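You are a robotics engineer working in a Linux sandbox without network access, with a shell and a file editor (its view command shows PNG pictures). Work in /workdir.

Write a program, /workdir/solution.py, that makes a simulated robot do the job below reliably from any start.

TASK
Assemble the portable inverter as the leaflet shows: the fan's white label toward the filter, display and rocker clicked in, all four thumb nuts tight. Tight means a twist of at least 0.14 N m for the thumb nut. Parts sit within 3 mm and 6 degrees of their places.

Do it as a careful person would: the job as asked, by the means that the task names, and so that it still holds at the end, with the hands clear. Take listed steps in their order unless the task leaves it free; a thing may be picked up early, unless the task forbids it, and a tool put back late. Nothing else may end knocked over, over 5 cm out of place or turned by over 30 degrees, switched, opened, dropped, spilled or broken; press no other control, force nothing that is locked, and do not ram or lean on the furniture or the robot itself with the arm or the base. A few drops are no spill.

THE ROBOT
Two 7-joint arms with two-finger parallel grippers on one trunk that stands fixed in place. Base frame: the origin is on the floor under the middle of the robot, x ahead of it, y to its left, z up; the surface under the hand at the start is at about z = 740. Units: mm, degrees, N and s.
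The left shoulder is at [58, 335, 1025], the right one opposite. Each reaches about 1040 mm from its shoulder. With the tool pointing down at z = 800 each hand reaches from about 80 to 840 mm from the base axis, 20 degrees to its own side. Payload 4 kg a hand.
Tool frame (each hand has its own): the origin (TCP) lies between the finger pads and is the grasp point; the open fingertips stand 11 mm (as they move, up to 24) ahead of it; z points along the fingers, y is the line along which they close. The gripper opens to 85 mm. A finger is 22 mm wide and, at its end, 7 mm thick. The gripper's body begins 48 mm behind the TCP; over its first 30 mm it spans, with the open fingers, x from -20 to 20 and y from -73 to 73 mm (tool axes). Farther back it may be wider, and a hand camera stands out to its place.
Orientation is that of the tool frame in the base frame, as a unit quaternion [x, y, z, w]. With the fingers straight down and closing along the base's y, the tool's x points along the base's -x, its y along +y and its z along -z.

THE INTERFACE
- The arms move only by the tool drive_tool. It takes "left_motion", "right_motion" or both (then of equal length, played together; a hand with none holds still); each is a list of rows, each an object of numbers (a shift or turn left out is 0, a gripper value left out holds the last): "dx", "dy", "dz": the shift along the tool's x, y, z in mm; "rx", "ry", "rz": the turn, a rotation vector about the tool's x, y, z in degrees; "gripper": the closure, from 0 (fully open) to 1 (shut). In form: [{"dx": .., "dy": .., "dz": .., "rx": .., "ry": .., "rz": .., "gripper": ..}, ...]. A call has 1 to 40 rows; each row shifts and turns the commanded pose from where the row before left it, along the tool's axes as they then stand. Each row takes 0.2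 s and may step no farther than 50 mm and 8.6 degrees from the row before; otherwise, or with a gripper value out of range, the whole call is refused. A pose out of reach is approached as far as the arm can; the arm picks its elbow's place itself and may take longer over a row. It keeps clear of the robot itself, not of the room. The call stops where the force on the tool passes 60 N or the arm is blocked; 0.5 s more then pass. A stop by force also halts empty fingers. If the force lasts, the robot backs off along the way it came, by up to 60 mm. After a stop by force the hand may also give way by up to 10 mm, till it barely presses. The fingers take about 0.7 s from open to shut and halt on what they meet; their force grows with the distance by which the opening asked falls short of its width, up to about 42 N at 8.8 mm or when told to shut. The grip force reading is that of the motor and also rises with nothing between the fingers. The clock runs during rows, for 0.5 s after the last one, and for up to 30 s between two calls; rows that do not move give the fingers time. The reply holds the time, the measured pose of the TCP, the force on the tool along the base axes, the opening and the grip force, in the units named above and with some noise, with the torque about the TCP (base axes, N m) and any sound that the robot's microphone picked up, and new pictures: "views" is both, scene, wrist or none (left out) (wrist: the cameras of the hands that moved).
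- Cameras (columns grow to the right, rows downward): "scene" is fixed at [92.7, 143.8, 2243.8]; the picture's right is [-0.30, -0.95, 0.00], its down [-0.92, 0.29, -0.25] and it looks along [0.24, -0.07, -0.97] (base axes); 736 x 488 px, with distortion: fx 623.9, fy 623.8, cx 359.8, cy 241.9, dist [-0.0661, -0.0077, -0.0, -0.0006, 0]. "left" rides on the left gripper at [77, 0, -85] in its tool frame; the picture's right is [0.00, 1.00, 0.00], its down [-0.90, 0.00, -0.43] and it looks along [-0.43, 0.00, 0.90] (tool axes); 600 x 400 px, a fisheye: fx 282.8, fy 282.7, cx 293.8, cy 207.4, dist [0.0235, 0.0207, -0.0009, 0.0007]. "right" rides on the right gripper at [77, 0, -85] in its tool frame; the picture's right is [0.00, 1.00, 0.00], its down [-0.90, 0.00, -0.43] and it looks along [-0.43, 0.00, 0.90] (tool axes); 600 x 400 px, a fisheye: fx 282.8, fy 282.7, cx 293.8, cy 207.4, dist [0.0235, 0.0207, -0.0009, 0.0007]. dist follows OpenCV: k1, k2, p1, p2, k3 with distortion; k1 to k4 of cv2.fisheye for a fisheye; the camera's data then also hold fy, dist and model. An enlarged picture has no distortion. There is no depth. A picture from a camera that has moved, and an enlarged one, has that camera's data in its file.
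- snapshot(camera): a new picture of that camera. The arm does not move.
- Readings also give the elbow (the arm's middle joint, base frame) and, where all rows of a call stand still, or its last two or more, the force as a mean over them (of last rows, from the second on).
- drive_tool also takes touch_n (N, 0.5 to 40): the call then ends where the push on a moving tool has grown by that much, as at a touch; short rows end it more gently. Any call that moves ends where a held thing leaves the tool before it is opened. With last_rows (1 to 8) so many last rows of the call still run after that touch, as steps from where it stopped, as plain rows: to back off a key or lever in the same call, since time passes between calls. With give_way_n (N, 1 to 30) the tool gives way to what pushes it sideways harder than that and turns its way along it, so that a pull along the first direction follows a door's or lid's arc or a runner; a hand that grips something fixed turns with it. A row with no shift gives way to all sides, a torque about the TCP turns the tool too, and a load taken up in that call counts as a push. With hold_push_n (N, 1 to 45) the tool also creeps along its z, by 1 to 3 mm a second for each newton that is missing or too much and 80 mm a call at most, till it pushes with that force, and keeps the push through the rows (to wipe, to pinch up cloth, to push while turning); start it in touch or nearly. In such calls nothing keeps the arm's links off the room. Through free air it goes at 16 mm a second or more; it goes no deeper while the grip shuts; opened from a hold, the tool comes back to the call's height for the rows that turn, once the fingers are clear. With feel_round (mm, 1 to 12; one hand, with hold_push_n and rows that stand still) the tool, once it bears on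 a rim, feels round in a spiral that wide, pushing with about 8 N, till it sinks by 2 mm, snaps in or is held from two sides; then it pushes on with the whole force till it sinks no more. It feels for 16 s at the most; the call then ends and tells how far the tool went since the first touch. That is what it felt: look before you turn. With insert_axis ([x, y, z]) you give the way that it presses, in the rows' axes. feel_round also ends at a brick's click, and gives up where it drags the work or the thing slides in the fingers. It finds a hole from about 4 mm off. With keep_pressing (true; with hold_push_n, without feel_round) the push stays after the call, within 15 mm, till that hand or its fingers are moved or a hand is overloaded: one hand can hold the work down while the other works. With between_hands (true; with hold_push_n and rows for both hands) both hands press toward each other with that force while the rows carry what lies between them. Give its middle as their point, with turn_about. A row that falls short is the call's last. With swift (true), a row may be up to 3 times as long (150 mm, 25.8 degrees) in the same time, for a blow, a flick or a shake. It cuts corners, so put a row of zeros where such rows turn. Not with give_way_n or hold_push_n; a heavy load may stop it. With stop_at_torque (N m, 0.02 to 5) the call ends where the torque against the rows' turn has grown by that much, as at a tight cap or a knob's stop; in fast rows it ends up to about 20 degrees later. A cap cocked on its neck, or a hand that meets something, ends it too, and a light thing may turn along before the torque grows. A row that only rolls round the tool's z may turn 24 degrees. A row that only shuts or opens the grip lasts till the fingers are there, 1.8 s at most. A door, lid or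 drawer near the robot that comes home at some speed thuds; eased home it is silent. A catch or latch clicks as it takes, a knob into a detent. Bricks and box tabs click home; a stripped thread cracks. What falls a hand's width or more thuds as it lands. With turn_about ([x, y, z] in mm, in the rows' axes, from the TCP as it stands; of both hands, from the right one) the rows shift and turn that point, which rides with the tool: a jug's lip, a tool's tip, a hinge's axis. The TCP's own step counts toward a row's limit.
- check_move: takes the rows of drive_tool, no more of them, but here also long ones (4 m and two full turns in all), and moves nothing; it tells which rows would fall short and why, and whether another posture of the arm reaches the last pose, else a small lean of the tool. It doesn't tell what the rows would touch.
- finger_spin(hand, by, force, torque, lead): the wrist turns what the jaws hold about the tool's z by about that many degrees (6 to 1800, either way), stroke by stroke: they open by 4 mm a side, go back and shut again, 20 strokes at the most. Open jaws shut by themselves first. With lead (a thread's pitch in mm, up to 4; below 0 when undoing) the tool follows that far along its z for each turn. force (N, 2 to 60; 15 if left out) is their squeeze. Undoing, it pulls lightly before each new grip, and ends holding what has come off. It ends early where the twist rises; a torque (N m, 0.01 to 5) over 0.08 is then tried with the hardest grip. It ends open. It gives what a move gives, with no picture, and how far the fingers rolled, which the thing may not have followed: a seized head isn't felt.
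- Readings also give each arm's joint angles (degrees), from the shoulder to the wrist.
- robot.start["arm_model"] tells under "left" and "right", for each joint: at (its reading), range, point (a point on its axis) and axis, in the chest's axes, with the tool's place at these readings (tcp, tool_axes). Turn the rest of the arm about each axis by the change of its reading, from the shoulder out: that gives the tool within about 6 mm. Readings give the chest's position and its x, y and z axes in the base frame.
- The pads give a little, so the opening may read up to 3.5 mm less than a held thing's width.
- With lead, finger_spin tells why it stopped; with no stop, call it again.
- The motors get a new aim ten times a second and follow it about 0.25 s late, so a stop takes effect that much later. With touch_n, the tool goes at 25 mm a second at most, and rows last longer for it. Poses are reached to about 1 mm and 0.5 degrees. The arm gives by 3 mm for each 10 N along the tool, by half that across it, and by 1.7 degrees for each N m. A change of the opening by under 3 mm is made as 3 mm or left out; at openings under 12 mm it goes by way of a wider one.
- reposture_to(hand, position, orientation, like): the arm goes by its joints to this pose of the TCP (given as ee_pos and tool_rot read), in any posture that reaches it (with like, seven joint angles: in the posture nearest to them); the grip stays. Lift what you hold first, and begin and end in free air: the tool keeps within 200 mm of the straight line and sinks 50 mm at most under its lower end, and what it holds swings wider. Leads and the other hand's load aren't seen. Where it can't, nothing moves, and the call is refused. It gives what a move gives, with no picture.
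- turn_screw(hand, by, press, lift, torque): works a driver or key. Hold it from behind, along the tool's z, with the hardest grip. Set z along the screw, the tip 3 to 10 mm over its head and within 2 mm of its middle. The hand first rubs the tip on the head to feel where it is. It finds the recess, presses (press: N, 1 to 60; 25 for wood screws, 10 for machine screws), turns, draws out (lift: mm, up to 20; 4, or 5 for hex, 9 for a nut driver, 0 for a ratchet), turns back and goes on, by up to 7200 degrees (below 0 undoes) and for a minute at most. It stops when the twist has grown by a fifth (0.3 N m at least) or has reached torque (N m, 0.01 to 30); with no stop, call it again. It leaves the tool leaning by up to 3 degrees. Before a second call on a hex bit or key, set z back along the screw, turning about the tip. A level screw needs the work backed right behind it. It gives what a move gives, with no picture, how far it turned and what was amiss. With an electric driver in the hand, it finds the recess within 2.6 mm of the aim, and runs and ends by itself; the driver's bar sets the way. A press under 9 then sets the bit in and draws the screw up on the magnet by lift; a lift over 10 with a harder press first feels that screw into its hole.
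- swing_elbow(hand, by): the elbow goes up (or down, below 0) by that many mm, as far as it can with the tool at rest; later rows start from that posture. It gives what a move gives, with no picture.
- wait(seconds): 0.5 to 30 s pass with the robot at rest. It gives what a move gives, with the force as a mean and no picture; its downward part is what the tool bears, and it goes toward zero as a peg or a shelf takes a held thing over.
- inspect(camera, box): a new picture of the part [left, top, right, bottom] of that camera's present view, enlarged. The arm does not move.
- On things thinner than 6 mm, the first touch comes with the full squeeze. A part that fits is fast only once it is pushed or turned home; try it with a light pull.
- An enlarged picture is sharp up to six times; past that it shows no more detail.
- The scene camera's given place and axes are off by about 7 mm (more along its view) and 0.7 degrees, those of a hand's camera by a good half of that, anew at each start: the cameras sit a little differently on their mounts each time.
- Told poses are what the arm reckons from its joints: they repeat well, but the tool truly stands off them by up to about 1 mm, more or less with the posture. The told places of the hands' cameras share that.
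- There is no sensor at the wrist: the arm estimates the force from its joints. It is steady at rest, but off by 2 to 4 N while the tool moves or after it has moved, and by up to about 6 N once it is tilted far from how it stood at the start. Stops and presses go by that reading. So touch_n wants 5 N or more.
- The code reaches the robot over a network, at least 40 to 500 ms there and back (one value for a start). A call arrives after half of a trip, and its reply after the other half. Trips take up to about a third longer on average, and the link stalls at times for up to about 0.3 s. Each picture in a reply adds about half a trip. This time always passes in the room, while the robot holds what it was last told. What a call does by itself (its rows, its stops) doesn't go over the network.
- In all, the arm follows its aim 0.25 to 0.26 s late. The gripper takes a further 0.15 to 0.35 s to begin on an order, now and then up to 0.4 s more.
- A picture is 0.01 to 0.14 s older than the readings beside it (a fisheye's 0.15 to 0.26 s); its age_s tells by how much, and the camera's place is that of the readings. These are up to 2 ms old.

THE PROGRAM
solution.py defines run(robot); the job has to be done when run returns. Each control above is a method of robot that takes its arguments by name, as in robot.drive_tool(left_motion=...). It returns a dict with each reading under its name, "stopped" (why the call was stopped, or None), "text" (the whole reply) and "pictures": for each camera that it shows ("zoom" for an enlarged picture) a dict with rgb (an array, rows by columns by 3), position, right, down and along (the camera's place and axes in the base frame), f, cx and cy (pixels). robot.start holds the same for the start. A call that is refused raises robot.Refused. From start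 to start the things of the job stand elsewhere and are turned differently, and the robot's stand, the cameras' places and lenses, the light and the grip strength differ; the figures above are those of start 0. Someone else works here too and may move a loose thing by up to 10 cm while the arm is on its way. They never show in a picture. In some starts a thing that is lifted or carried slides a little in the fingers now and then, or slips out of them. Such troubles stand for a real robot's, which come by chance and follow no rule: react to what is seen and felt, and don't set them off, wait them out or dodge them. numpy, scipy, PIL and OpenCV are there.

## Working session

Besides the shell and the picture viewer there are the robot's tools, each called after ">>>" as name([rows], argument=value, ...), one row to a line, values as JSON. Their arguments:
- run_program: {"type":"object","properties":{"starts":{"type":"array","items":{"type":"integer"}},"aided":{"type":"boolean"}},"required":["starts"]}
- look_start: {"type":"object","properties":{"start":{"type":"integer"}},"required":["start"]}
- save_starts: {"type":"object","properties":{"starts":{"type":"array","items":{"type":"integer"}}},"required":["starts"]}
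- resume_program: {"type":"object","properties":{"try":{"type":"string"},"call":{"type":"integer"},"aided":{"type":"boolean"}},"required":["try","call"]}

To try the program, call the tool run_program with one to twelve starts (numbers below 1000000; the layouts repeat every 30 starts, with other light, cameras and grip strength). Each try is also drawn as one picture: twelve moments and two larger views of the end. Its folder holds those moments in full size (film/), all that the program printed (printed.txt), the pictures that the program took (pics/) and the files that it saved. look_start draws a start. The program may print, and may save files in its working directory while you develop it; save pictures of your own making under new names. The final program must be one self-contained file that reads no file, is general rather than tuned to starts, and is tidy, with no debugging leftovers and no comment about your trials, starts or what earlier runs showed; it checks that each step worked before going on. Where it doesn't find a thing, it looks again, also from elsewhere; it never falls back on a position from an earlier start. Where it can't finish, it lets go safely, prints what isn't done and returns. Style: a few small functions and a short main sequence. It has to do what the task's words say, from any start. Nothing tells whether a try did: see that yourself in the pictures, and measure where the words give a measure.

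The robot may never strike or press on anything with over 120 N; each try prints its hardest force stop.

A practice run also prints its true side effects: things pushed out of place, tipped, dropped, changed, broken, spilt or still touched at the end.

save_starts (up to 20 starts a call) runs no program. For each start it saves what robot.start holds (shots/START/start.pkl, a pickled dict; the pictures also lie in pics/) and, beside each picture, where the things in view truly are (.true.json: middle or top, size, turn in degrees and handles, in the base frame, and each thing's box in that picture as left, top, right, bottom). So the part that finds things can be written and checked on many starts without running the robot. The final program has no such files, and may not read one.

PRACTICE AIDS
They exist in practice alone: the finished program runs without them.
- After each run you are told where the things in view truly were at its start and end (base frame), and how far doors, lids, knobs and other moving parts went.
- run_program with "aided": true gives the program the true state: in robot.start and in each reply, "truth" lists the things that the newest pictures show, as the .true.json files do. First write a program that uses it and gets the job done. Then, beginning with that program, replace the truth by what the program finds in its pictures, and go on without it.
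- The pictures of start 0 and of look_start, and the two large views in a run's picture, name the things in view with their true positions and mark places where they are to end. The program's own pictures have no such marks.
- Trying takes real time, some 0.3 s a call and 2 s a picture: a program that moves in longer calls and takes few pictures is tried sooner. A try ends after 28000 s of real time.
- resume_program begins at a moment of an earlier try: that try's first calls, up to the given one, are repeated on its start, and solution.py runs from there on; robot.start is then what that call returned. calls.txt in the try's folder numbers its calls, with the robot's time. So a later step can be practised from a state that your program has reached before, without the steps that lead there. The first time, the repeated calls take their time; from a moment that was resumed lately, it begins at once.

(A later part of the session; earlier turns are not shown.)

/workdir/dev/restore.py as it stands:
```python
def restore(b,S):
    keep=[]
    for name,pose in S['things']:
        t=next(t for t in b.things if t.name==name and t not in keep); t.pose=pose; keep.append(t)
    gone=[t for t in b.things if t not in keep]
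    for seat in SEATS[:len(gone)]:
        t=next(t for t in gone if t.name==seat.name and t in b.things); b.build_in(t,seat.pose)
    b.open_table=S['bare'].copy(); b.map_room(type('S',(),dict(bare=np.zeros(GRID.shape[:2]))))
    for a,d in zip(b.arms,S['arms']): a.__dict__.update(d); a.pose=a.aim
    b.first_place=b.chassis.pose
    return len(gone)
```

```bash
cd /workdir && cat src/e_arm.py src/g_plan.py
```

```text
# ---------------------------------------------------------------- the arms

UPPER_ARM, FOREARM, WRIST_TO_TCP = 421.0, 314.5, 309.5
DOWN = turn(y=180)
GIVE = 0.3  # mm that an arm yields for each newton
LOST = "left the tool"
WIDE_BOX = [124, 0, 464, 340]
PAD_BOXES = [[115, 225, 255, 365], [335, 225, 475, 365]]


def rows_between(start, end, step):
    distance, angle = apart(start, end)
    count = max(1, math.ceil(distance / step), math.ceil(angle / min(6, step)))
    spin = rotation_of(inverse(start) @ end) / count
    shifts = [(end - start)[:3, 3] @ (start @ turn(*spin * i))[:3, :3] / count for i in range(count)]
    return [dict(zip(("dx", "dy", "dz", "rx", "ry", "rz"), map(float, (*part, *spin)))) for part in shifts]


class Arm:
    def __init__(self, robot, side, sign, clicks):
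        self.robot, self.side, self.clicks = robot, side, clicks
        self.sign, self.signs = sign, np.array([-sign, 1, sign, 1, sign, 1, sign])
        self.shoulder = np.array([60.0, 330 * sign, 1025])
        self.load = self.grip = self.hold = None  # the thing in the hand, and its pose there
        self.read(robot.start)
        self.aim = self.parking = self.pose
        self.lens = robot.start["pictures"][side]
        self.mount = inverse(self.pose) @ camera_pose(self.lens)
        self.mount_error, self.table_tint = np.eye(4), None

    def read(self, reply):
        self.pose = shift(*reply[f"{self.side}_ee_pos"])
        self.pose[:3, :3] = Rotation.from_quat(reply[f"{self.side}_tool_rot"]).as_matrix()
        self.opening = min(85.0, max(0.0, reply[f"{self.side}_opening"]))
        self.joints = np.array(reply[f"{self.side}_joint angles"])
        if self.load:
            self.load.pose = self.pose @ self.hold

    def call(self, control, **arguments):
        reply = getattr(self.robot, control)(**arguments)
        self.read(reply)
        self.clicks += [sound for sound in ("snap", "click") if sound in str(reply.get("heard"))]
        if reply["stopped"] or control in ("reposture_to", "finger_spin"):
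            self.aim = self.pose
        if self.load and (LOST in (reply["stopped"] or "") or self.opening < 0.5):
            thing, self.load = self.load, None
            thing.lose()
            raise Trouble(f"the {thing.name} slipped from the fingers")
        return reply

    def posture(self, pose):
        """Joint angles for a pose with the elbow straight over the arm's line, or None."""
        reach = apply(pose, (0, 0, -WRIST_TO_TCP)) - self.shoulder
        length = math.hypot(*reach)
        if not 300 < length < 729 or reach[0] < 130:
            return None
        swing = heading(reach)
        lift = arccos(reach[2] / length) - arccos((UPPER_ARM ** 2 + length ** 2 - FOREARM ** 2) / (2 * UPPER_ARM * length))
        elbow = arccos((length ** 2 - UPPER_ARM ** 2 - FOREARM ** 2) / (2 * UPPER_ARM * FOREARM))
        hand = turn(y=-lift - elbow) @ turn(z=-swing) @ pose
        for way in SIDES:
            twist, bend = heading(way * hand[:, 2]), way * arccos(hand[2, 2])
            roll = -heading(way * hand[2])
            if abs(twist) < 135 and abs(bend) < 112 and abs(roll) < 168:
                return self.signs * (swing, lift, 0, elbow, twist, bend, roll)
        return None

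    def pose_at(self, joints):
        pose = shift(*self.shoulder)
        lengths = 0, 0, UPPER_ARM, FOREARM, 0, 0, WRIST_TO_TCP
        for axis, angle, length in zip("zyzyzyz", self.signs * joints, lengths):
            pose = pose @ turn(**{axis: angle}) @ shift(z=length)
        return pose @ turn(z=180)

    def strain(self, *poses):
        """A cost that grows near the joints' limits; inf if the wrist would have to flip between the poses."""
        postures = [self.posture(pose) for pose in poses]
        if any(joints is None for joints in postures) or np.ptp(postures, 0).max() > 70:
            return math.inf
        _, _, _, elbow, twist, bend, roll = np.abs(postures).T
        excesses = [35 - elbow, elbow - 115, (twist - 70) / 3, 25 - bend, bend - 100, (roll - 140) / 2]
        return np.maximum(0, excesses).sum(0).max() / 6

    def bodies(self, pose=None):
        """The hand and its load as (pose, shape) pairs."""
        pose = self.pose if pose is None else pose
        return [(pose, hand_shape(round(self.opening)))] + ([(pose @ self.hold, self.load.shape)] if self.load else [])

    def drive(self, rows, **options):
        return self.call("drive_tool", **{f"{self.side}_motion": rows}, **options)

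    def feel_to(self, pose, step=3.0, touch=8.0):
        """Goes straight to a pose; tells why it stopped short, if it did."""
        rows = rows_between(self.aim, pose, step)
        for first in range(0, len(rows), 40):
            stopped = self.drive(rows[first:first + 40], **({"touch_n": touch} if touch else {}))["stopped"]
            if stopped:
                return stopped
        self.aim = pose
        return None

    def move_to(self, pose, step=25.0):
        """Goes straight to a pose in free air, making up for what a push before took from the way."""
        for _ in range(3):
            stopped = self.feel_to(pose, step, touch=None)
            if stopped and LOST not in stopped:
                raise Trouble(f"the {self.side} arm was {stopped}")
            if apart(self.pose, pose)[0] < 3:
                return
            self.aim = self.pose
        raise Trouble(f"the {self.side} arm falls short")

    def push_down(self, force, **options):
        reply = self.drive([{}] * 8, hold_push_n=force, insert_axis=(-self.aim[2, :3]).tolist(), **options)
        self.aim = self.pose if reply["stopped"] else shift(z=-GIVE * force) @ self.pose

    def swing_to(self, pose, halvings=2):
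        """Goes to a pose by the joints, in two halves where the robot finds no way."""
        joints, orientation = self.posture(pose), Rotation.from_matrix(pose[:3, :3]).as_quat()
        if joints is None:
            raise Trouble(f"the {self.side} arm falls short")
        try:
            stopped = self.call("reposture_to", hand=self.side, position=pose[:3, 3].tolist(),
                                orientation=orientation.tolist(), like=joints.tolist())["stopped"]
        except self.robot.Refused:
            if not halvings:
                raise
            self.swing_to(self.pose_at((self.joints + joints) / 2 * (1, 1, 0, 1, 1, 1, 1)), halvings - 1)
            self.swing_to(pose, halvings - 1)
            return
        if stopped:
            raise Trouble(f"the {self.side} arm was stopped: {stopped}")
        self.aim = pose

    def open_to(self, opening):
        if abs(min(opening, 85) - self.opening) > 1.5:
            self.drive([{"gripper": float(np.clip(1 - opening / 85, 0, 1))}])

    def inspect(self, box, with_fingers=False):
        self.call("wait", seconds=0.5)
        picture = self.robot.inspect(camera=self.side, box=box)["pictures"]["zoom"]
        view = View(picture, camera_pose(picture) @ self.mount_error, self.table_tint)
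        if not with_fingers:
            view.block(self.pose, finger_shape(round(self.opening)))
        return view

    def view(self, point, radius):
        """An enlarged picture of what lies round a point."""
        local = apply(inverse(self.pose @ self.mount @ self.mount_error), point)
        angle = math.atan2(math.hypot(*local[:2]), local[2])
        centre = (self.lens["cx"], self.lens["cy"]) + self.lens["f"] * angle * unit(local[:2])
        half = int(np.clip(self.lens["f"] * math.atan(radius / math.hypot(*local)), 45, 170))
        column, row = np.clip(centre, half, np.subtract((600, 400), half)).astype(int).tolist()
        view = self.inspect([column - half, row - half, column + half, row + half])
        view.shade = 0.5 * (math.hypot(*local) < 200)
        return view

    def camera_at(self, place, yaw, slant):
        """The pose that puts the camera at a place, looking that far off straight down."""
        pitch = arccos(self.mount[2, 2]) - slant
        return shift(*place) @ turn(z=yaw) @ DOWN @ turn(y=pitch) @ shift(*-self.mount[:3, 3])


# ---------------------------------------------------------------- choosing grips

PLAY = 9  # the fingers come and go this much wider than the thing
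THIN = 6  # rims under this can be pinched at a slant
SMALL = 35  # things under this radius may be taken off the pads' middle
APPROACH, LIFT = 28, 35
MOST_TILT = 62
MIDDLE = (430, 0)  # where both arms reach well


@dataclass(eq=False)
class Grip:
    pose: np.ndarray  # of the tool, in the thing's frame
    width: float
    cost: float


@dataclass
class Hold:
    """A grip by an arm on a thing at a pose; where the hand leans, the thing swings into line as it is lifted."""
    arm: Arm
    grip: Grip
    pose: np.ndarray
    lean: float
    cost: float = math.inf

    def tool(self):
        """The tool's pose in the thing's frame."""
        rising_tip = shift(0, -np.sign(self.lean) * self.grip.width / 2, 18)
        return self.grip.pose @ moved(np.eye(4), rising_tip, (0, 0, 0, self.lean, 0, 0))

    @property
    def width(self):
        return self.grip.width + 12 * math.tan(math.radians(abs(self.lean))) * (self.grip.width < THIN)


@functools.cache
def grips_of(shape):
    """All grips on the shape's pinches, from every side where the hand clears the shape."""
    grips, small = {}, shape.radius < SMALL
    for pinch, quarter, side in itertools.product(shape.pinches, range(0, 360, 90), SIDES):
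        closing, axes = side * np.eye(3)[pinch.axis], shift(*pinch.point)
        along = turn(*closing * quarter)[:3, (pinch.axis + 1) % 3]
        axes[:3, :3] = np.stack([np.cross(closing, along), closing, along], 1)
        for slant, aside in itertools.product(range(-45, 46, 15), (0, 7, -7) if small else (0,)):
            cos, _, sin, _ = turn(y=slant)[0]
            depth = (pinch.depth + aside * sin - 11 * abs(sin)) / cos
            pose = axes @ turn(y=slant) @ shift(aside, 0, depth - tip_z(pinch.width))
            cost = pinch.cost + abs(aside) + abs(slant) / 5 * (pinch.width < THIN)
            if (depth > -1 or not small) and not rubs(shape, pose, pinch.width):
                for same in (symmetry @ pose for symmetry in shape.symmetries):
                    grips[tuple(np.round(same + 1e-4, 2).flat)] = Grip(same, pinch.width, cost)
    return list(grips.values())


def grip_in(arm):
    """The grip that a hand now has on its load."""
    return Grip(inverse(arm.hold), arm.grip.width, arm.grip.cost)


def open_hand(width):
    return hand_shape(min(85, round(width + PLAY)))


def rubs(shape, tool, width):
    """Whether the open hand meets the very shape that it is to grip."""
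    return gap(tool, open_hand(width), [(np.eye(4), shape)]) < 0.5


def crowding(bench, arm, tool, width, thing):
    """A cost for the neighbours of an open hand; inf where it doesn't fit or has no way there."""
    hand, obstacles = open_hand(width), bench.pairs(thing) + bench.room
    if gap(tool, hand, [(np.eye(4), bench.table)]) < 0.3:
        return math.inf
    clearance, before = gap(tool, hand, obstacles, 8), tool @ shift(z=-APPROACH)
    if clearance < 0.3 or min(gap(shift(z=z) @ before, hand, obstacles, 1) for z in (0, 40)) < 0.3:
        return math.inf
    above, parked = [bench.drawn_in(arm, shift(z=z) @ before) for z in (110, 170)], (bench.other(arm).parking, hand_shape(85))
    if arm.strain(tool, before, above[0]) == math.inf or min(gap(pose, hand_shape(85), [parked, *bench.room]) for pose in above) < 10:
        return math.inf
    misses = sum(apart(missed, tool)[0] < 15 and abs(missed[:, 1] @ tool[:, 1]) > 0.9 for missed in bench.missed)
    across = max(0, -arm.sign * apply(tool, (0, 0, -WRIST_TO_TCP))[1] - 50)
    return (8 - clearance) / 2 + 8 * misses + across / 60


def holds_at(bench, thing, poses, among=None, headroom=50, most_tilt=MOST_TILT, most_cost=math.inf, leans=(0,)):
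    """For each arm and grip, the cheapest hold on the thing at any of these poses."""
    holds = {}
    for arm, grip in itertools.product(bench.arms, grips_of(thing.shape)) if among is None else among:
        options = [Hold(arm, grip, pose, lean) for pose in poses for lean in leans if (abs(lean) <= 8 or grip.width < THIN)
                   and arccos(-pose[2, :3] @ grip.pose[:3, :3] @ turn(x=lean)[:3, 2]) <= most_tilt and grip.cost <= most_cost]
        for hold in options:
            tool = hold.pose @ hold.tool
            strain = arm.strain(tool, shift(z=headroom) @ tool)
            hold.cost = grip.cost / 2 + strain + (arccos(-tool[2, 2]) / 15) ** 1.5 + abs(hold.lean)
        for hold in sorted((hold for hold in options if hold.cost < math.inf), key=lambda hold: hold.cost):
            hold.cost += crowding(bench, arm, hold.pose @ hold.tool, hold.width, thing)
            if hold.cost < math.inf and not (hold.lean and rubs(thing.shape, hold.tool, hold.width)):
                holds[arm, grip] = hold
                break
    return holds


def takes_of(bench, thing):
    """The holds on a thing where it lies; the hand may lean to get there, on a thin rim even far."""
    return holds_at(bench, thing, [thing.pose], headroom=LIFT, leans=(-4, 4, *range(-56, 57, 8)))


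def best_carry(takes, gives):
    """The cheapest (cost, take, give) with one arm and grip, or None."""
    def carry(take, give):
        first, last = (take.arm.posture(hold.pose @ hold.tool) for hold in (take, give))
        travel = np.abs(last - first).max() / 120 + np.abs(first - take.arm.joints).max() / 300
        return take.cost + give.cost + travel, take, give

    return min((carry(takes[key], gives[key]) for key in takes if key in gives), key=lambda way: way[0], default=None)


def easiest(holds):
    return min(holds.values(), key=lambda hold: hold.cost, default=None)


def cheapest(holds, count):
    """The best few holds of each arm."""
    ranked = sorted(holds, key=lambda key: holds[key].cost)
    return {key: holds[key] for side in ("right", "left") for key in [key for key in ranked if key[0].side == side][:count]}


def free_spots(bench, thing, rest):
    """Poses for the thing on the open table, the roomy ones between the arms first."""
    open_table = bench.open_table & ~footprint(bench.pairs(thing))
    room = ndimage.distance_transform_edt(open_table) * CELL
    merit = 4 * np.minimum(room, max(70, thing.shape.radius)) - np.linalg.norm(GRID - MIDDLE, axis=2)
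    for _ in range(8):
        place = GRID[np.unravel_index(merit.argmax(), merit.shape)]
        merit[np.linalg.norm(GRID - place, axis=2) < 60] = -np.inf
        poses = [thing.shape.lying(rest, *place, yaw) for yaw in range(0, 360, 30)]
        yield [pose for pose in poses if open_table[footprint([(pose, thing.shape)], 15)].all()]


def best_relay(bench, thing, takes, gives):
    """A carry to a spot on the table from where another carry reaches the goal, or None."""
    rest, gives = thing.shape.rests[0], cheapest(gives, 8)
    takes = cheapest({key: take for key, take in takes.items() if arccos(-rest[2] @ take.grip.pose[:, 2]) <= MOST_TILT}, 16)
    for poses in free_spots(bench, thing, rest):
        relays = []
        for pose in poses:
            second = best_carry(holds_at(bench, thing, [pose], gives), gives)
            first = second and best_carry(takes, holds_at(bench, thing, [pose], takes))
            if first:
                relays.append((first[0] + second[0], *first[1:]))
        if relays:
            return min(relays, key=lambda way: way[0])
    return None


def best_tipping(bench, thing, takes):
    """A carry that brings the thing to just over the table a quarter turn nearer to upright, or None."""
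    for rest in (rest for rest in thing.shape.rests if rest[2, 2] > thing.pose[2, 2] + 0.5):
        for poses in free_spots(bench, thing, rest):
            facing_an_arm = [shift(z=9) @ pose for pose in poses if abs(pose[0, 2]) < 0.3]
            if carry := best_carry(takes, holds_at(bench, thing, facing_an_arm, takes)):
                return carry
    return None


def meeting_pose(bench, thing, take, give):
    """The pose of the thing in the air at which both arms reach their grips best, or None."""
    def tools(pose):
        return [(hold.arm, pose @ hold.grip.pose) for hold in (take, give)]

    def cost(pose):
        if sum(arm.sign * apply(tool, (0, 0, -WRIST_TO_TCP))[1] for arm, tool in tools(pose)) < 260:
            return math.inf
        return sum(2 * arm.strain(tool, tool @ shift(z=-90)) + 3 * (1 + tool[2, 2]) ** 2 for arm, tool in tools(pose))

    turns = Rotation.random(500, 0).as_rotvec(degrees=True)
    poses = [shift(x, y, 1010) @ turn(*spin) @ shift(*-thing.shape.middle) for x, y in ((430, 0), (520, 0), (480, 70)) for spin in turns]
    for pose in itertools.takewhile(lambda pose: cost(pose) < 12, sorted(poses, key=cost)):
        waiting = [(arm, tool @ shift(z=-130)) for arm, tool in tools(pose)]
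        if all(arm.posture(tool) is not None and gap(tool, hand_shape(85), bench.room) > 15 for arm, tool in waiting):
            return pose
    return None


def passing_gap(take, give):
    """The least clearance between two hands on one thing, as either comes or goes."""
    return min(gap(one.grip.pose @ shift(z=-back), hand, [(other.grip.pose, hand_shape(other.grip.width))], 12)
               for one, other in ((take, give), (give, take))
               for back, hand in ((0, hand_shape(one.grip.width)), *((z, open_hand(one.grip.width)) for z in (0, 20, 50)),
                                  (90, hand_shape(85)), (130, hand_shape(85))))


def best_handover(bench, thing, takes, gives):
    """The cheapest (take, give, meeting pose) with two hands that are not face to face, or None."""
    pairs = [(take, give) for take in takes.values() for give in cheapest(gives, 12).values()
             if take.arm is not give.arm and arccos(take.grip.pose[:, 2] @ give.grip.pose[:, 2]) < 140]
    clear = (pair for pair in sorted(pairs, key=lambda pair: pair[0].cost + pair[1].cost) if passing_gap(*pair) > 4)
    ranked = sorted(itertools.islice(clear, 60), key=lambda pair: pair[0].cost + pair[1].cost - passing_gap(*pair) / 3)
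    for take, give in ranked[:20]:
        pose = meeting_pose(bench, thing, take, give)
        if pose is not None:
            return take, give, pose
    return None
```

```bash
cd /workdir && cat src/h_steps.py src/i_job.py
```

```text
# ---------------------------------------------------------------- handling things

PITCH = 0.8
TWIST = 0.25  # N m, well over the 0.14 that count as tight


def close_on(thing, hold):
    arm, grip = hold.arm, hold.grip
    arm.open_to(grip.width - 10)
    if not max(1, grip.width - 4) < arm.opening < hold.width + 2:
        raise Trouble(f"the fingers did not close on the {thing.name}")
    drawn_out = 11 * (1 - math.cos(math.radians(hold.lean)))  # as it swings into line
    arm.load, arm.grip, arm.hold = thing, grip, shift(z=drawn_out) @ inverse(grip.pose)


def let_go(arm):
    """Opens a little and backs off."""
    arm.load = None
    arm.open_to(arm.opening + PLAY)
    arm.move_to(arm.pose @ shift(z=-APPROACH), 10)


def look_at(bench, arm, thing, spans, close=False):
    """Measures a thing before it is gripped; from close by it is enough that its colours are still there."""
    planned, others = thing.pose, bench.pairs(thing)
    view = arm.view(thing.centre, thing.shape.radius + (12 if close else 25))
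    try:
        if visible_marks(view, thing.shape, planned, others).sum() > 25:
            bench.refit(thing, [view], *spans(3 if close else 8))
    except Trouble:
        if not close or likeness([view], thing.shape, planned, others) < 0.65:
            raise
    if apart(planned, thing.pose)[1] > 10:
        thing.doubted = False
        raise Misjudged(f"the {thing.name} lies another way than it seemed")


def reach_for(bench, thing, hold, spans):
    """Closes in on a thing that the hand is facing, looking at it on the way, and grips it."""
    arm, tool = hold.arm, hold.tool
    look_at(bench, arm, thing, spans)
    arm.open_to(hold.width + PLAY)
    arm.move_to(thing.pose @ tool @ shift(z=-APPROACH), 18)
    look_at(bench, arm, thing, spans, close=True)
    arm.move_to(thing.pose @ tool @ shift(z=3 - APPROACH))
    arm.feel_to(thing.pose @ tool, 4)
    if apart(arm.pose, thing.pose @ tool)[0] > 1.5:
        raise Trouble(f"something is in the way of the {thing.name}")
    close_on(thing, hold)


def take_hold(bench, thing, take):
    tool = thing.pose @ take.tool
    bench.park(bench.other(take.arm))
    bench.missed.append(tool)
    bench.travel(take.arm, tool @ shift(z=-APPROACH))
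    thing.doubted = True
    reach_for(bench, thing, take, lambda mm: [bench.spans(thing, thing.pose, mm)])
    thing.doubted = False
    bench.missed.pop()


def unscrew(arm):
    """Spins a nut off its stud, and ends holding it."""
    nut, arm.load = arm.load, None
    for _ in range(6):
        arm.call("finger_spin", hand=arm.side, by=-1800, lead=-PITCH, torque=2 * TWIST)
        if arm.opening < arm.grip.width + 2:
            arm.load, nut.pose = nut, arm.pose @ arm.hold
            return
    raise Trouble("the nut does not come off")


def comes_free(bench, arm):
    """Lifts a load that touches the chassis off it; if the chassis comes along, it is set down again."""
    def steadiness():
        view = bench.other(arm).view(chassis.centre, 150)
        view.block(*arm.bodies()[0])
        return fit([view], chassis.shape, chassis.pose, flat(6, 2), bench.pairs(chassis)).support

    chassis, caught = bench.chassis, arm.pose
    if bench.gap_to_chassis(arm.load) > 2:
        return True
    before = steadiness()
    arm.move_to(shift(z=25) @ caught, 4)
    if steadiness() > 0.75 * before - 0.03:
        return True
    arm.feel_to(caught)
    return False


def pick_up(bench, thing, take):
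    arm = take.arm
    take_hold(bench, thing, take)
    lifted = shift(z=LIFT) @ arm.aim
    if thing.name == "nut" and bench.gap_to_chassis(thing) < -2.5:
        unscrew(arm)
    if not comes_free(bench, arm):
        let_go(arm)
        raise Trouble(f"the {thing.name} sticks in the chassis")
    arm.move_to(lifted, 7)


def measure_load(bench, arm, views):
    """Finds how the thing sits in the fingers now; it slides and swings mostly along the pads."""
    pads, rock = arm.pose @ shift(z=tip_z(arm.opening) - 5), 2 * (arm.grip.width > THIN)
    bench.refit(arm.load, views, (8, 0.7, 8, rock, 14, rock), (20, 1, 20, 15, 40, 15), pivot=pads)
    arm.hold = inverse(arm.pose) @ arm.load.pose


def put_down(bench, arm, pose):
    """Lowers the load until it touches, and lets go."""
    thing = arm.load
    pose = shift(z=TABLE_Z - apply(pose, thing.shape.corners)[:, 2].min()) @ pose
    bench.travel(arm, pose @ inverse(arm.hold))
    view = arm.view(thing.centre, thing.shape.radius + 15)
    with contextlib.suppress(Trouble):
        measure_load(bench, arm, [view])
        pose = min((pose @ way for way in (np.eye(4), *thing.shape.twins)), key=lambda way: apart(way, thing.pose)[1])
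        arm.move_to(shift(z=25) @ pose @ inverse(arm.hold), 15)
    arm.feel_to(shift(z=-0.5) @ pose @ inverse(arm.hold))
    if not arm.load or thing.pose[2, 3] > pose[2, 3] + thing.shape.radius:
        raise Trouble(f"the {thing.name} did not get to the table")
    let_go(arm)
    thing.pose = pose


def relocate(bench, thing, take, give):
    pick_up(bench, thing, take)
    put_down(bench, give.arm, give.pose)


def hand_over(bench, thing, take, give, meeting):
    giver, taker = take.arm, give.arm
    pick_up(bench, thing, take)
    bench.travel(giver, meeting @ inverse(giver.hold))
    measure_load(bench, giver, [giver.view(thing.centre, thing.shape.radius + 15)])
    if gap(thing.pose @ give.grip.pose, open_hand(give.width), giver.bodies()[:1]) < 1 or apart(thing.pose, meeting)[1] > 30:
        set_aside(bench, giver)
        return
    bench.travel(taker, thing.pose @ give.grip.pose @ shift(z=-130))
    taker.move_to(thing.pose @ give.grip.pose @ shift(z=-90), 15)
    reach_for(bench, thing, give, lambda mm: [free(mm, 0), free(mm, 1.5 * mm)])
    let_go(giver)
    giver.move_to(giver.aim @ shift(z=-60))
    bench.park(giver)


def set_aside(bench, arm):
    """Puts the load on a free spot of the table, lying in any way that the hand allows."""
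    thing, grip = arm.load, grip_in(arm)
    bench.park(bench.other(arm))
    for rest in (*thing.shape.rests, turn(*rotation_of(thing.pose))):
        for poses in free_spots(bench, thing, rest):
            for hold in holds_at(bench, thing, [shift(z=4) @ pose for pose in poses], [(arm, grip)], most_tilt=80).values():
                put_down(bench, arm, hold.pose)
                return
    raise Trouble(f"there is no place to put the {thing.name} down")


def make_room(bench, thing):
    """Moves aside the loose part that lies nearest to a thing that no hand gets at."""
    gaps = {other: gap(thing.pose, thing.shape, [(other.pose, other.shape)]) for other in bench.things
            if other is not thing and other.pose is not None and other.name not in ("chassis", "stand")}
    for other in sorted(gaps, key=gaps.get):
        if gaps[other] < 30 and (take := easiest(takes_of(bench, other))):
            pick_up(bench, other, take)
            set_aside(bench, take.arm)
            return
    thing.doubted = True
    raise Trouble(f"no hand gets at the {thing.name}")


def next_move(bench, thing, takes, gives):
    """What brings the thing nearer to a hold that suits, by way of the table or from hand to hand; or None."""
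    if carry := best_relay(bench, thing, takes, gives):
        return lambda: relocate(bench, thing, *carry[1:])
    spots = (holds_at(bench, thing, poses) for poses in free_spots(bench, thing, thing.shape.rests[0]))
    for holds in itertools.chain([gives], itertools.islice(spots, 2)) if thing.shape.radius > SMALL else []:
        if handover := best_handover(bench, thing, takes, holds):
            return lambda: hand_over(bench, thing, *handover)
    if carry := best_tipping(bench, thing, takes):
        return lambda: relocate(bench, thing, *carry[1:])
    return None


def move_first(bench, thing, takes, gives):
    """What brings the thing, lying as it does, to a spot where there is a next move; or None."""
    lying = thing.pose
    for poses in itertools.islice(free_spots(bench, thing, turn(*rotation_of(lying))), 5):
        for pose in poses[:1] if thing.shape.round and abs(lying[2, 2]) > 0.9 else poses:
            thing.pose = pose
            carry = best_carry(takes, holds_at(bench, thing, [pose], takes))
            onward = carry and next_move(bench, thing, takes_of(bench, thing), gives)
            thing.pose = lying
            if onward:
                return lambda: relocate(bench, thing, *carry[1:])
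    return None


def fetch(bench, thing, goals, **limits):
    """Gets the thing into a hand that can bring it to one of the goals; returns that hold."""
    for _ in range(9):
        if arm := bench.holder(thing):
            for give in holds_at(bench, thing, goals, [(arm, grip_in(arm))], **limits).values():
                return give
            set_aside(bench, arm)
        if thing.pose is None:
            raise Trouble(f"the {thing.name} is not in sight")
        takes, gives = takes_of(bench, thing), holds_at(bench, thing, goals, **limits)
        if not gives:
            raise Trouble(f"no hand gets at the {thing.name}'s place")
        if not takes:
            make_room(bench, thing)
            continue
        carry = best_carry(takes, gives)
        with contextlib.suppress(Misjudged):
            if carry and carry[1].cost < easiest(takes).cost + 12:
                pick_up(bench, thing, carry[1])
                return carry[2]
            if move := next_move(bench, thing, takes, gives) or move_first(bench, thing, takes, gives):
                move()
            else:
                pick_up(bench, thing, easiest(takes))
    raise Trouble(f"the {thing.name} can't be taken the right way round")


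# ---------------------------------------------------------------- the job

@dataclass
class Seat:
    name: str
    pose: np.ndarray  # in the chassis
    entry: float  # how far above its seat the part first meets something
    short: float = 0.0  # how far above its seat the part is let go
    clicks: bool = False
    most_tilt: float = MOST_TILT  # of the hand
    most_cost: float = math.inf  # of the grip

    def goals(self, chassis, shape):
        return [shift(z=self.short) @ chassis.pose @ self.pose @ symmetry for symmetry in shape.symmetries]

    @property
    def limits(self):
        return {"headroom": max(APPROACH, CLEAR_Z - self.pose[2, 3]), "most_tilt": self.most_tilt, "most_cost": self.most_cost}


COVER_TOP = 84.0
CLEAR_Z = 107.0  # parts pass over the studs at this height in the chassis
UPRIGHT = {"most_tilt": 6, "most_cost": 0}
UPRIGHT_REACH = 710.0
SEATS = [Seat("rail", shift(-8.03, 39.15, FLOOR_Z), 14),
         Seat("rail", shift(-8.03, -39.15, FLOOR_Z) @ turn(z=180), 14),
         Seat("fan", shift(96.33, 0, FLOOR_Z), 14, most_tilt=20),
         Seat("filter", shift(112.4, 0, FLOOR_Z), 14, short=8.5, most_cost=9),
         Seat("board", shift(-8.03, 0, 13.5), 11),
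         Seat("outlet", shift(-STUD_X, 0, FLOOR_Z), 77),
         Seat("louvre", shift(STUD_X, 0, FLOOR_Z), 77),
         Seat("cover", shift(0, 0, COVER_TOP - 77.44), 77),
         Seat("display", shift(-80.25, 0, COVER_TOP - 11.1), 12, clicks=True, **UPRIGHT),
         Seat("rocker", shift(80.2, 0, COVER_TOP - 11.1), 12, clicks=True, **UPRIGHT),
         *(Seat("nut", shift(a * STUD_X, b * STUD_Y, COVER_TOP), 9, short=4.5, **UPRIGHT)
           for a, b in ((1, 1), (-1, -1), (1, -1), (-1, 1)))]


def stud_reach(bench, pose):
    """How far the worst stud is from its nearer shoulder."""
    studs = apply(pose, [seat.pose[:3, 3] for seat in SEATS if seat.name == "nut"])
    return max(min(math.dist(stud[:2], arm.shoulder[:2]) for arm in bench.arms) for stud in studs)


def draw_near(bench):
    """Slides the chassis a little by a post if an upright hand can't reach all studs, once there is room."""
    def cost(pose):
        return max(stud_reach(bench, pose), UPRIGHT_REACH - 15) + sum(apart(pose, chassis.pose)) / 10

    chassis = bench.chassis
    if stud_reach(bench, chassis.pose) < UPRIGHT_REACH or any(arm.load for arm in bench.arms):
        return
    goals = [shift(*turn(z=way)[:3, 0] * -mm) @ bench.first_place @ turn(z=yaw)
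             for way, mm, yaw in itertools.product((-40, -20, 0, 20, 40), (20, 30, 38), range(-16, 17, 4))]
    takes = holds_at(bench, chassis, [chassis.pose], headroom=APPROACH, most_tilt=20)
    for goal in sorted(goals, key=cost):
        if stud_reach(bench, goal) < UPRIGHT_REACH - 6 and gap(goal, chassis.shape, bench.pairs(chassis) + bench.room) > 15:
            ways = {grip: apart(chassis.pose @ grip.pose, goal @ grip.pose)[0] for grip in grips_of(chassis.shape)}
            leading = [(arm, grip) for arm, grip in takes if ways[grip] > 0.7 * max(ways.values())]
            if carry := best_carry(takes, holds_at(bench, chassis, [goal], leading, headroom=APPROACH)):
                arm = carry[1].arm
                take_hold(bench, chassis, carry[1])
                arm.feel_to(goal @ arm.grip.pose, 2, touch=20)
                let_go(arm)
                bench.refit(chassis, [arm.view(chassis.centre, 150)], flat(10, 6))
                return


def clear_round(bench, cover, place):
    """Moves aside the small parts that would be hard to get at with the cover in place."""
    for thing in bench.things:
        if thing.shape.radius < SMALL and thing.pose is not None and gap(thing.pose, thing.shape, [(place, cover.shape)], 90) < 90:
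            lying, cover.pose = cover.pose, place
            later = easiest(takes_of(bench, thing))
            cover.pose = lying
            take = easiest(takes_of(bench, thing))
            if take and (not later or later.cost > take.cost + 5):
                pick_up(bench, thing, take)
                set_aside(bench, take.arm)


def side_view(bench, arm, point, radius):
    """The parked hand's view, matched to where the working hand sees the chassis; [] if unclear."""
    view, chassis = bench.other(arm).view(point, radius), bench.chassis
    view.block(*arm.bodies()[0])
    found = fit([view], chassis.shape, chassis.pose, flat(6, 1), bench.pairs(chassis))
    view.pose = chassis.pose @ inverse(found.pose) @ view.pose
    return [view] if found.support > 0.4 else []


def find_place(bench, arm, seat, place):
    """Carries the part over the chassis and measures where its place is."""
    chassis = bench.chassis
    aside = -170 * np.sign(chassis.pose[0, 1]) * (seat.name == "cover")  # the cover would hide the chassis
    bench.travel(arm, chassis.pose @ shift(y=aside) @ place @ inverse(arm.hold))
    bench.refit(chassis, [arm.view(chassis.centre, 150)], flat(10, 4))
    if seat.name == "nut":  # the cover has some play round the studs
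        view = arm.view(apply(chassis.pose @ place, (0, 0, 4)), 20)
        stud = fit([view], stud_shape(), chassis.pose @ place, flat(2, 0), bench.pairs(chassis))
        if stud.support > 0.45:
            return inverse(chassis.pose) @ stud.pose
    return place


def hold_suits(bench, arm, seat, place):
    """Whether the part, which may have slid in the fingers, can be set in as it sits there."""
    slide, swing = apart(arm.hold, inverse(arm.grip.pose))
    if slide < 3 and swing < 4:
        return True
    goal = shift(z=seat.short) @ bench.chassis.pose @ place
    return seat.most_cost > 0 and bool(holds_at(bench, arm.load, [goal], [(arm, grip_in(arm))], **seat.limits))


def line_up(bench, arm, seat, place):
    """Brings the held part to just over its place in the chassis, by sight; tells whether the hold suits."""
    thing, chassis = arm.load, bench.chassis
    for low in (False, True, True, True):
        view = arm.view(thing.centre, thing.shape.radius + 30)
        in_sight = visible_marks(view, chassis.shape, chassis.pose, bench.pairs(chassis)).sum()
        if low and in_sight > 60 and seat.name not in ("cover", "nut"):
            with contextlib.suppress(Trouble):
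                bench.refit(chassis, [view], flat(1.5, 0))
        measure_load(bench, arm, [view, *side_view(bench, arm, (thing.centre + chassis.centre) / 2, 130)])
        if not hold_suits(bench, arm, seat, place):
            return False
        over = shift(z=seat.entry + 4) @ chassis.pose @ place
        off = np.abs(apply(over, thing.shape.corners) - apply(thing.pose, thing.shape.corners)).max()
        if not low:
            arm.move_to(shift(z=CLEAR_Z - place[2, 3]) @ chassis.pose @ place @ inverse(arm.hold), 12)
        arm.feel_to(over @ inverse(arm.hold), 5)
        if off < 1:
            break
    return True


def work_in(bench, arm, seat, goal):
    """Feels round with a part that has caught, and pushes one that sticks; tells whether it went in straight."""
    thing, low_enough = arm.load, goal[2, 3] + (7.5 if seat.clicks else 2.2)
    if arm.pose[2, 3] < low_enough:
        return True
    for force, feeling in ((16, {}), (12, {"feel_round": 3}), (22, {})):
        entered = arm.pose[2, 3] < goal[2, 3] + seat.entry - seat.short - 2
        if arm.pose[2, 3] > low_enough and (entered or feeling):
            arm.push_down(force, **feeling)
    hold = arm.hold
    with contextlib.suppress(Trouble):
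        measure_load(bench, arm, [arm.view(thing.centre, thing.shape.radius + 30), *side_view(bench, arm, thing.centre, 110)])
    if arm.pose[2, 3] > low_enough or arccos(thing.pose[2, :3] @ (goal @ hold)[2, :3]) > 7:
        return False
    arm.hold, thing.pose = hold, arm.pose @ hold
    return True


def lower(bench, arm, seat, place):
    """Lowers the held part into its place; tells whether it went in."""
    goal = shift(z=seat.short) @ bench.chassis.pose @ place @ inverse(arm.hold)
    entered = max(0.0, seat.entry - seat.short - 6)
    for height, step in ((entered, 1.5), (min(entered, 10), 4), (-1, 1.5)):
        if arm.feel_to(shift(z=height) @ goal, step, touch=10):
            break
    went_in = work_in(bench, arm, seat, goal)
    if went_in and seat.clicks:
        arm.push_down(45)
    return went_in


def press(bench, arm, thing, seat, place):
    """Presses a part home from above, with the fingertips on its rim; returns the arm that did it."""
    seated = bench.chassis.pose @ place
    above = shift(z=APPROACH) @ seated
    holds = holds_at(bench, thing, [above], headroom=0, most_tilt=20, most_cost=6)
    if not holds:
        raise Trouble(f"no hand gets onto the {thing.name}")
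    hold = min(holds.values(), key=lambda hold: 5 * hold.cost + sum(apart(above @ hold.grip.pose, hold.arm.pose)) / 40)
    opening, tool = max(0, round(hold.grip.width - 6.5)), above @ hold.grip.pose
    if hold.arm is not arm or apart(tool, arm.pose)[1] > 25:
        arm = hold.arm
        bench.park(bench.other(arm))
        bench.travel(arm, tool)
    arm.move_to(tool, 10)
    arm.open_to(opening)
    clearance = gap(tool, finger_shape(opening), [(thing.pose, thing.shape)])
    arm.move_to(shift(z=2 - clearance) @ tool, 3)
    for force in (10, 45 if seat.clicks else 30):
        arm.push_down(force)
    if seat.clicks and not bench.clicks:
        arm.feel_to(shift(z=-5) @ arm.aim, 1, touch=10)
    thing.pose = shift(z=max(0, gap(arm.pose, finger_shape(opening), [(seated, thing.shape)]))) @ seated
    arm.move_to(tool, 6)
    return arm


def screw_down(arm, height):
    """Spins the held nut down from a height till the twist stops the hand twice running."""
    nut, arm.load, stops, rolled = arm.load, None, 0, 0
    for _ in range(7):
        reply = arm.call("finger_spin", hand=arm.side, by=1800, lead=PITCH, torque=TWIST)
        stops = stops + 1 if "torque asked" in (reply["stopped"] or "") else 0
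        rolled += reply["fingers rolled"]
        if stops >= 2 and reply["fingers rolled"] < 20:
            nut.pose = shift(z=-min(height, PITCH * rolled / 360)) @ nut.pose
            return
    raise Trouble("the nut does not get tight")


def seat_error(bench, arm, thing, place):
    """Looks at a part that was let go; tells how far it is off its place sideways and upward."""
    seated = bench.chassis.pose @ place
    felt_home = thing.pose[2, 3] < seated[2, 3] + 1.2  # touch judges the last millimetres better than sight
    arm.open_to(60)
    views = [arm.view(thing.centre, thing.shape.radius + 20), *side_view(bench, arm, thing.centre, 110)]
    bench.refit(thing, views, (3, 3, 3, 3, 3, 3), (4, 4, 12, 8, 8, 4), (10, 10, 12, 20, 20, 8))
    off = apply(thing.pose, thing.shape.corners) - apply(seated, thing.shape.corners)
    errors = np.array([np.linalg.norm(off.mean(0)[:2]), (off[:, 2].max() + off[:, 2].mean()) / 2])
    return errors - 2.2 * felt_home


def settle(bench, arm, seat, place):
    """Lets go of the part and presses it while it stands proud; tells whether it sits as it should."""
    thing = arm.load
    if seat.name == "nut":
        screw_down(arm, seat.short)
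    let_go(arm)
    for presses in range(3):
        aside, proud = seat_error(bench, arm, thing, place)
        if aside < 2.5 and proud < 1.8 and (bench.clicks or not seat.clicks):
            return True
        if aside > 3 or proud > seat.entry - 2 or seat.name == "nut" or presses == 2:
            return False
        arm = press(bench, arm, thing, seat, place)


def mount(bench, seat):
    chassis = bench.chassis
    draw_near(bench)
    thing = min(bench.named(seat.name), key=lambda it: -1 if bench.holder(it) else math.inf if it.pose is None
                else apart(it.pose, chassis.pose @ seat.pose)[0])
    if seat.name == "cover" and not bench.holder(thing):
        clear_round(bench, thing, chassis.pose @ seat.pose)
    for _ in range(4):
        give = fetch(bench, thing, seat.goals(chassis, thing.shape), **seat.limits)
        arm = give.arm
        bench.clicks.clear()
        place = find_place(bench, arm, seat, inverse(chassis.pose) @ shift(z=-seat.short) @ give.pose)
        if not line_up(bench, arm, seat, place):
            set_aside(bench, arm)
        elif (lower(bench, arm, seat, place) or not comes_free(bench, arm)) and settle(bench, arm, seat, place):
            bench.build_in(thing, seat.pose)
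            return
    raise Trouble(f"the {seat.name} does not sit in its place")


def stand_clear(bench):
    """Takes the hands up and away from whatever they were at; a loose load stays in its hand."""
    for arm in sorted(bench.arms, key=lambda arm: bool(arm.load)):
        with contextlib.suppress(Trouble, arm.robot.Refused):
            stuck = arm.load is bench.chassis or arm.load and not comes_free(bench, arm)
            if stuck or not arm.load and gap(*arm.bodies()[0], bench.pairs()) < 15:
                let_go(arm)
            bench.park(arm)


def persist(bench, step, tries=8):
    """Does a step; when it goes wrong, looks at everything anew and tries again."""
    for attempt in range(tries):
        try:
            if attempt or bench.first_place is None:
                bench.survey()
            step()
            return True
        except (Trouble, bench.arms[0].robot.Refused) as trouble:
            print(f"Trouble: {trouble}")
            stand_clear(bench)
    return False


def run(robot):
    bench, seats = Bench(robot), list(SEATS)
    while seats and persist(bench, lambda: mount(bench, seats[0])):
        seats.pop(0)
    for arm in bench.arms:
        if arm.load:
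            persist(bench, lambda: arm.load and set_aside(bench, arm), tries=2)
    stand_clear(bench)
    print("Not done: " + ", ".join(seat.name for seat in seats) if seats else "The inverter is assembled.")
```

```bash
cd /workdir && cat dev/hook.py dev/resume.py; ls runs | tail -20; ls runs/037_start310 | head -60
```

```text
# ======================= DEV HOOKS
import sys, os, time, pickle, traceback, re
np.set_printoptions(precision=2, suppress=True, linewidth=200)
def V6(T): return np.r_[T[:3,3], rotation_of(T)]
class Dev: n=0; t=0; bench=None; k=0; truth={}; close=[]; drawn={}
class Spy:
    def __init__(s, robot): s.r=robot; s.start=robot.start; s.Refused=robot.Refused
    def __getattr__(s, name):
        def call(**k):
            r=getattr(s.r,name)(**k); Dev.n+=1; Dev.t=r.get('time_s',Dev.t)
            h=k.get('hand') or ('left' if 'left_motion' in k else 'right' if 'right_motion' in k else None)
            extra=' | '.join(l for l in r['text'].split('\n') if l and not re.match(r'(time_s|left_|right_|chest|\w+ joints allow)',l))
            if 'heard' in r['text']: print('HEARD',repr(r.get('heard')),[x for x in r if not x.startswith(('left','right'))])
            if h:
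                rows=k.get(h+'_motion'); o={a:b for a,b in k.items() if not a.endswith('motion') and a not in('hand','position','orientation','like')}
                print(f"  #{Dev.n} t={Dev.t} {name[:6]} {h[0]} {len(rows) if rows else ''} {o or ''} p={r[h+'_ee_pos']} F={r[h+'_contact_force']} op={r[h+'_opening']}/{r[h+'_grasp_force']}", np.round(r[h+'_joint angles']).astype(int) if name[0] in 'rf' else '', 'STOP '+r['stopped'] if r['stopped'] else '', extra[:300])
            elif name=='wait' and 'sound' in r['text']: print('  wait',extra[:200])
            return r
        return call
def overlay(view,items,g=0.7,others=()):
    im=np.ascontiguousarray((255*(view.image[...,::-1]/255)**g).astype('u1'))
    for k,(pose,shape) in enumerate(items):
        P,W=marks_from(view,shape,pose); s=visible_marks(view,shape,pose,others)
        a=view.project(P[s]); t=unit(view.project(P[s]+0.1*W[s])-a)
        for u,v in zip(a,t): cv2.line(im,tuple(((u-2.5*v)*16).astype(int)),tuple(((u+2.5*v)*16).astype(int)),[(0,0,255),(0,255,0),(255,0,255),(0,255,255)][k%4],1,cv2.LINE_AA,4)
    return np.ascontiguousarray(im[::-1,::-1])
def wrap(owner,name):
    def deco(f):
        if owner is None: old=globals()[name]; globals()[name]=lambda *a,**k:f(old,*a,**k)
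        else: old=getattr(owner,name); setattr(owner,name,lambda *a,**k:f(old,*a,**k))
    return deco
@wrap(Arm,'inspect')
def _(old,arm,*a,**k):
    v=old(arm,*a,**k); v.n=Dev.n
    with open('views.pkl','ab') as f: pickle.dump(dict(n=Dev.n,side=arm.side,pose=v.pose,f=v.focal,c=v.centre,tint=v.table_tint,tool=arm.pose,opening=arm.opening,err=arm.mount_error,box=a[0]),f)
    return v
@wrap(None,'fit')
def _(old,views,shape,pose,spans,others=(),pivot=None):
    f=old(views,shape,pose,spans,others,pivot); who=sys._getframe(2).f_code.co_name
    if who not in('recognise','mount_error','<listcomp>'):
        name=next((t.name for t in Dev.bench.things if t.shape is shape),'?'); m=shift(*shape.middle)
        print(f"  FIT {who} {name} v{[v.n for v in views]} s={f.support:.2f} c={likeness(views,shape,f.pose,others):.2f} n={[int(visible_marks(v,shape,f.pose,others).sum()) for v in views]} d={V6(inverse(pose@m)@f.pose@m)}")
        for v in views: 
            if f.support>Dev.drawn.get((v.n,name),-1): Dev.drawn[v.n,name]=f.support; cv2.imwrite(f'ov/{v.n:03d}_{name}.jpg',overlay(v,[(f.pose,shape)],others=others))
        with open('fits.pkl','ab') as o: pickle.dump(dict(name=name,views=[(v.n,v.pose,np.packbits(v.open>0)) for v in views],pose=pose,spans=spans,who=who,pivot=pivot,found=f.pose,others=[(p,s.boxes) for p,s in others]),o)
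    return f
@wrap(Bench,'check')
def _(old,b,thing,views,pose,*a):
    f=old(b,thing,views,pose,*a); print(f"   check {thing.name} {apply(f.pose,thing.shape.middle).round()} {f.support:.2f}"); return f
@wrap(Bench,'hunt')
def _(old,b,thing,views):
    print('HUNT',thing.name,Dev.n); pickle.dump(state(b),open(f'hunt_{Dev.n}.pkl','wb')); p=old(b,thing,views); print('HUNTED',thing.name,None if p is None else (apply(p,thing.shape.middle).round(),p[2,:3])); 
    for v in Dev.close: cv2.imwrite(f'ov/{v.n:03d}_hunt.jpg',overlay(v,[] if p is None else [(p,thing.shape)]))
    Dev.close.clear(); return p
@wrap(Bench,'close_views')
def _(old,b,arm,point,*a):
    print('CLOSE',arm.side,point,Dev.n); v=old(b,arm,point,*a); Dev.close+=v[-1]*int(arm.mount_error[:3,3].any()); return v
@wrap(None,'mount_error')
def _(old,*a):
    try: e=old(*a); print('MOUNT',V6(e)); return e
    finally: print('MOUNTINFO',getattr(mount_error,'info',None))
@wrap(Bench,'__init__')
def _(old,b,robot): old(b,robot); Dev.bench=b
@wrap(Bench,'identify')
def _(old,b,views):
    old(b,views)
    print('SURVEY',Dev.n,'wall',b.wall_y,[(t.name,None if t.pose is None else t.centre.round().astype(int).tolist()) for t in b.things])
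    for v in views: cv2.imwrite(f'ov/{v.n:03d}_survey.jpg',overlay(v,b.pairs()))
def state(b):
    return dict(things=[(t.name,t.pose) for t in b.things],bare=b.open_table,wall=b.wall_y,room=b.room[0][1].boxes,arms=[dict(mount_error=a.mount_error,table_tint=a.table_tint,parking=a.parking,aim=a.aim,mount=a.mount,joints=a.joints,lens={k:a.lens[k] for k in('f','cx','cy')}) for a in b.arms])
@wrap(None,'mount')
def _(old,b,seat):
    i=[s is seat for s in SEATS].index(True)
    print(f'== STEP {i} {seat.name} call={Dev.n} t={Dev.t} real={time.time()-Dev.t0:.0f} cpu={time.process_time():.0f}')
    pickle.dump(state(b),open(f'state_{Dev.n}.pkl','wb')); return old(b,seat)
@wrap(None,'fetch')
def _(old,b,thing,*a,**k):
    pickle.dump(state(b),open(f'fetch_{Dev.n}.pkl','wb')); return old(b,thing,*a,**k)
@wrap(None,'pick_up')
def _(old,b,thing,take):
    T=thing.pose@take.tool
    print(f'TAKE {thing.name} {take.arm.side} w={take.grip.width} tilt={arccos(-T[2,2]):.0f} cost={take.cost:.1f} lean={take.lean} grip={V6(take.grip.pose)}'); return old(b,thing,take)
@wrap(None,'seat_error')
def _(old,b,arm,thing,place):
    e=old(b,arm,thing,place); print(f'ERROR {thing.name} {e[0]:.2f} {e[1]:.2f}'); return e
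@wrap(None,'lower')
def _(old,b,arm,seat,place):
    ok=old(b,arm,seat,place); print(f'HEIGHT {seat.name} {ok}',V6(inverse(b.chassis.pose@place)@arm.load.pose),'hold',V6(arm.grip.pose@arm.hold)); return ok
@wrap(None,'stand_clear')
def _(old,b):
    if sys.exc_info()[0]: print('WHERE',' > '.join(f.name for f in traceback.extract_tb(sys.exc_info()[2]) if f.name not in('_','<lambda>')))
    return old(b)
@wrap(None,'run')
def _(old,robot):
    out=sys.stdout; sys.stdout=open('log.txt','w',buffering=1); os.makedirs('ov',exist_ok=True); Dev.t0=time.time(); cv2.setNumThreads(1)
    try: old(Spy(robot))
    except Exception: traceback.print_exc(file=sys.stdout); print(traceback.format_exc()[-60:],file=out)
    print(f'== END call={Dev.n} t={Dev.t} real={time.time()-Dev.t0:.0f} cpu={time.process_time():.0f}')
@wrap(None,'comes_free')
def _(old,b,arm):
    n=Dev.n; r=old(b,arm)
    if Dev.n>n: print('GOT free' if r else 'GOT STUCK',arm.load.name)
    return r

exec(open('/workdir/dev/restore.py').read())
def resumed(robot,path):
    S=pickle.load(open(path,'rb'))
    robot.start['pictures']={h:robot.r.snapshot(camera=h)['pictures'][h] for h in('left','right')}; Dev.n+=2
    b=Bench(robot); k=restore(b,S)
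    for a in b.arms: a.read(robot.start)
    return b,k
def main(f):
    whole=globals()['run']
    def run(robot):
        if not robot.start['time_s']: return whole(robot)
        out=sys.stdout; sys.stdout=open('log.txt','w',buffering=1); os.makedirs('ov',exist_ok=True); Dev.t0=time.time(); cv2.setNumThreads(1)
        try: f(Spy(robot))
        except Exception: traceback.print_exc(file=sys.stdout); print(traceback.format_exc()[-250:],file=out)
        print(f'== END call={Dev.n} t={Dev.t} real={time.time()-Dev.t0:.0f} cpu={time.process_time():.0f}')
    globals()['run']=run
034_start270
034_start274
034_start279
034_start286
035_start271
035_start275
035_start283
035_start292
036_start302
036_start309
037_start310
037_start311
037_start312
037_start314
037_start315
037_start316
037_start318
037_start319
037_start320
037_start324
calls.txt
fetch_116.pkl
fetch_222.pkl
fetch_283.pkl
fetch_339.pkl
fetch_377.pkl
fetch_416.pkl
fetch_42.pkl
fetch_512.pkl
fetch_575.pkl
fetch_640.pkl
fetch_696.pkl
fetch_759.pkl
fetch_79.pkl
fetch_824.pkl
fetch_887.pkl
film
film.png
fits.pkl
hunt_153.pkl
hunt_160.pkl
hunt_201.pkl
hunt_471.pkl
hunt_478.pkl
hunt_505.pkl
hunt_536.pkl
hunt_568.pkl
hunt_599.pkl
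hunt_633.pkl
hunt_662.pkl
hunt_689.pkl
hunt_720.pkl
hunt_752.pkl
hunt_783.pkl
hunt_817.pkl
hunt_846.pkl
hunt_873.pkl
log.txt
ov
pics
printed.txt
solution.py
state_116.pkl
state_222.pkl
state_283.pkl
state_339.pkl
state_377.pkl
state_416.pkl
state_42.pkl
state_512.pkl
state_575.pkl
state_640.pkl
state_696.pkl
state_759.pkl
state_79.pkl
state_824.pkl
state_887.pkl
views.pkl
```

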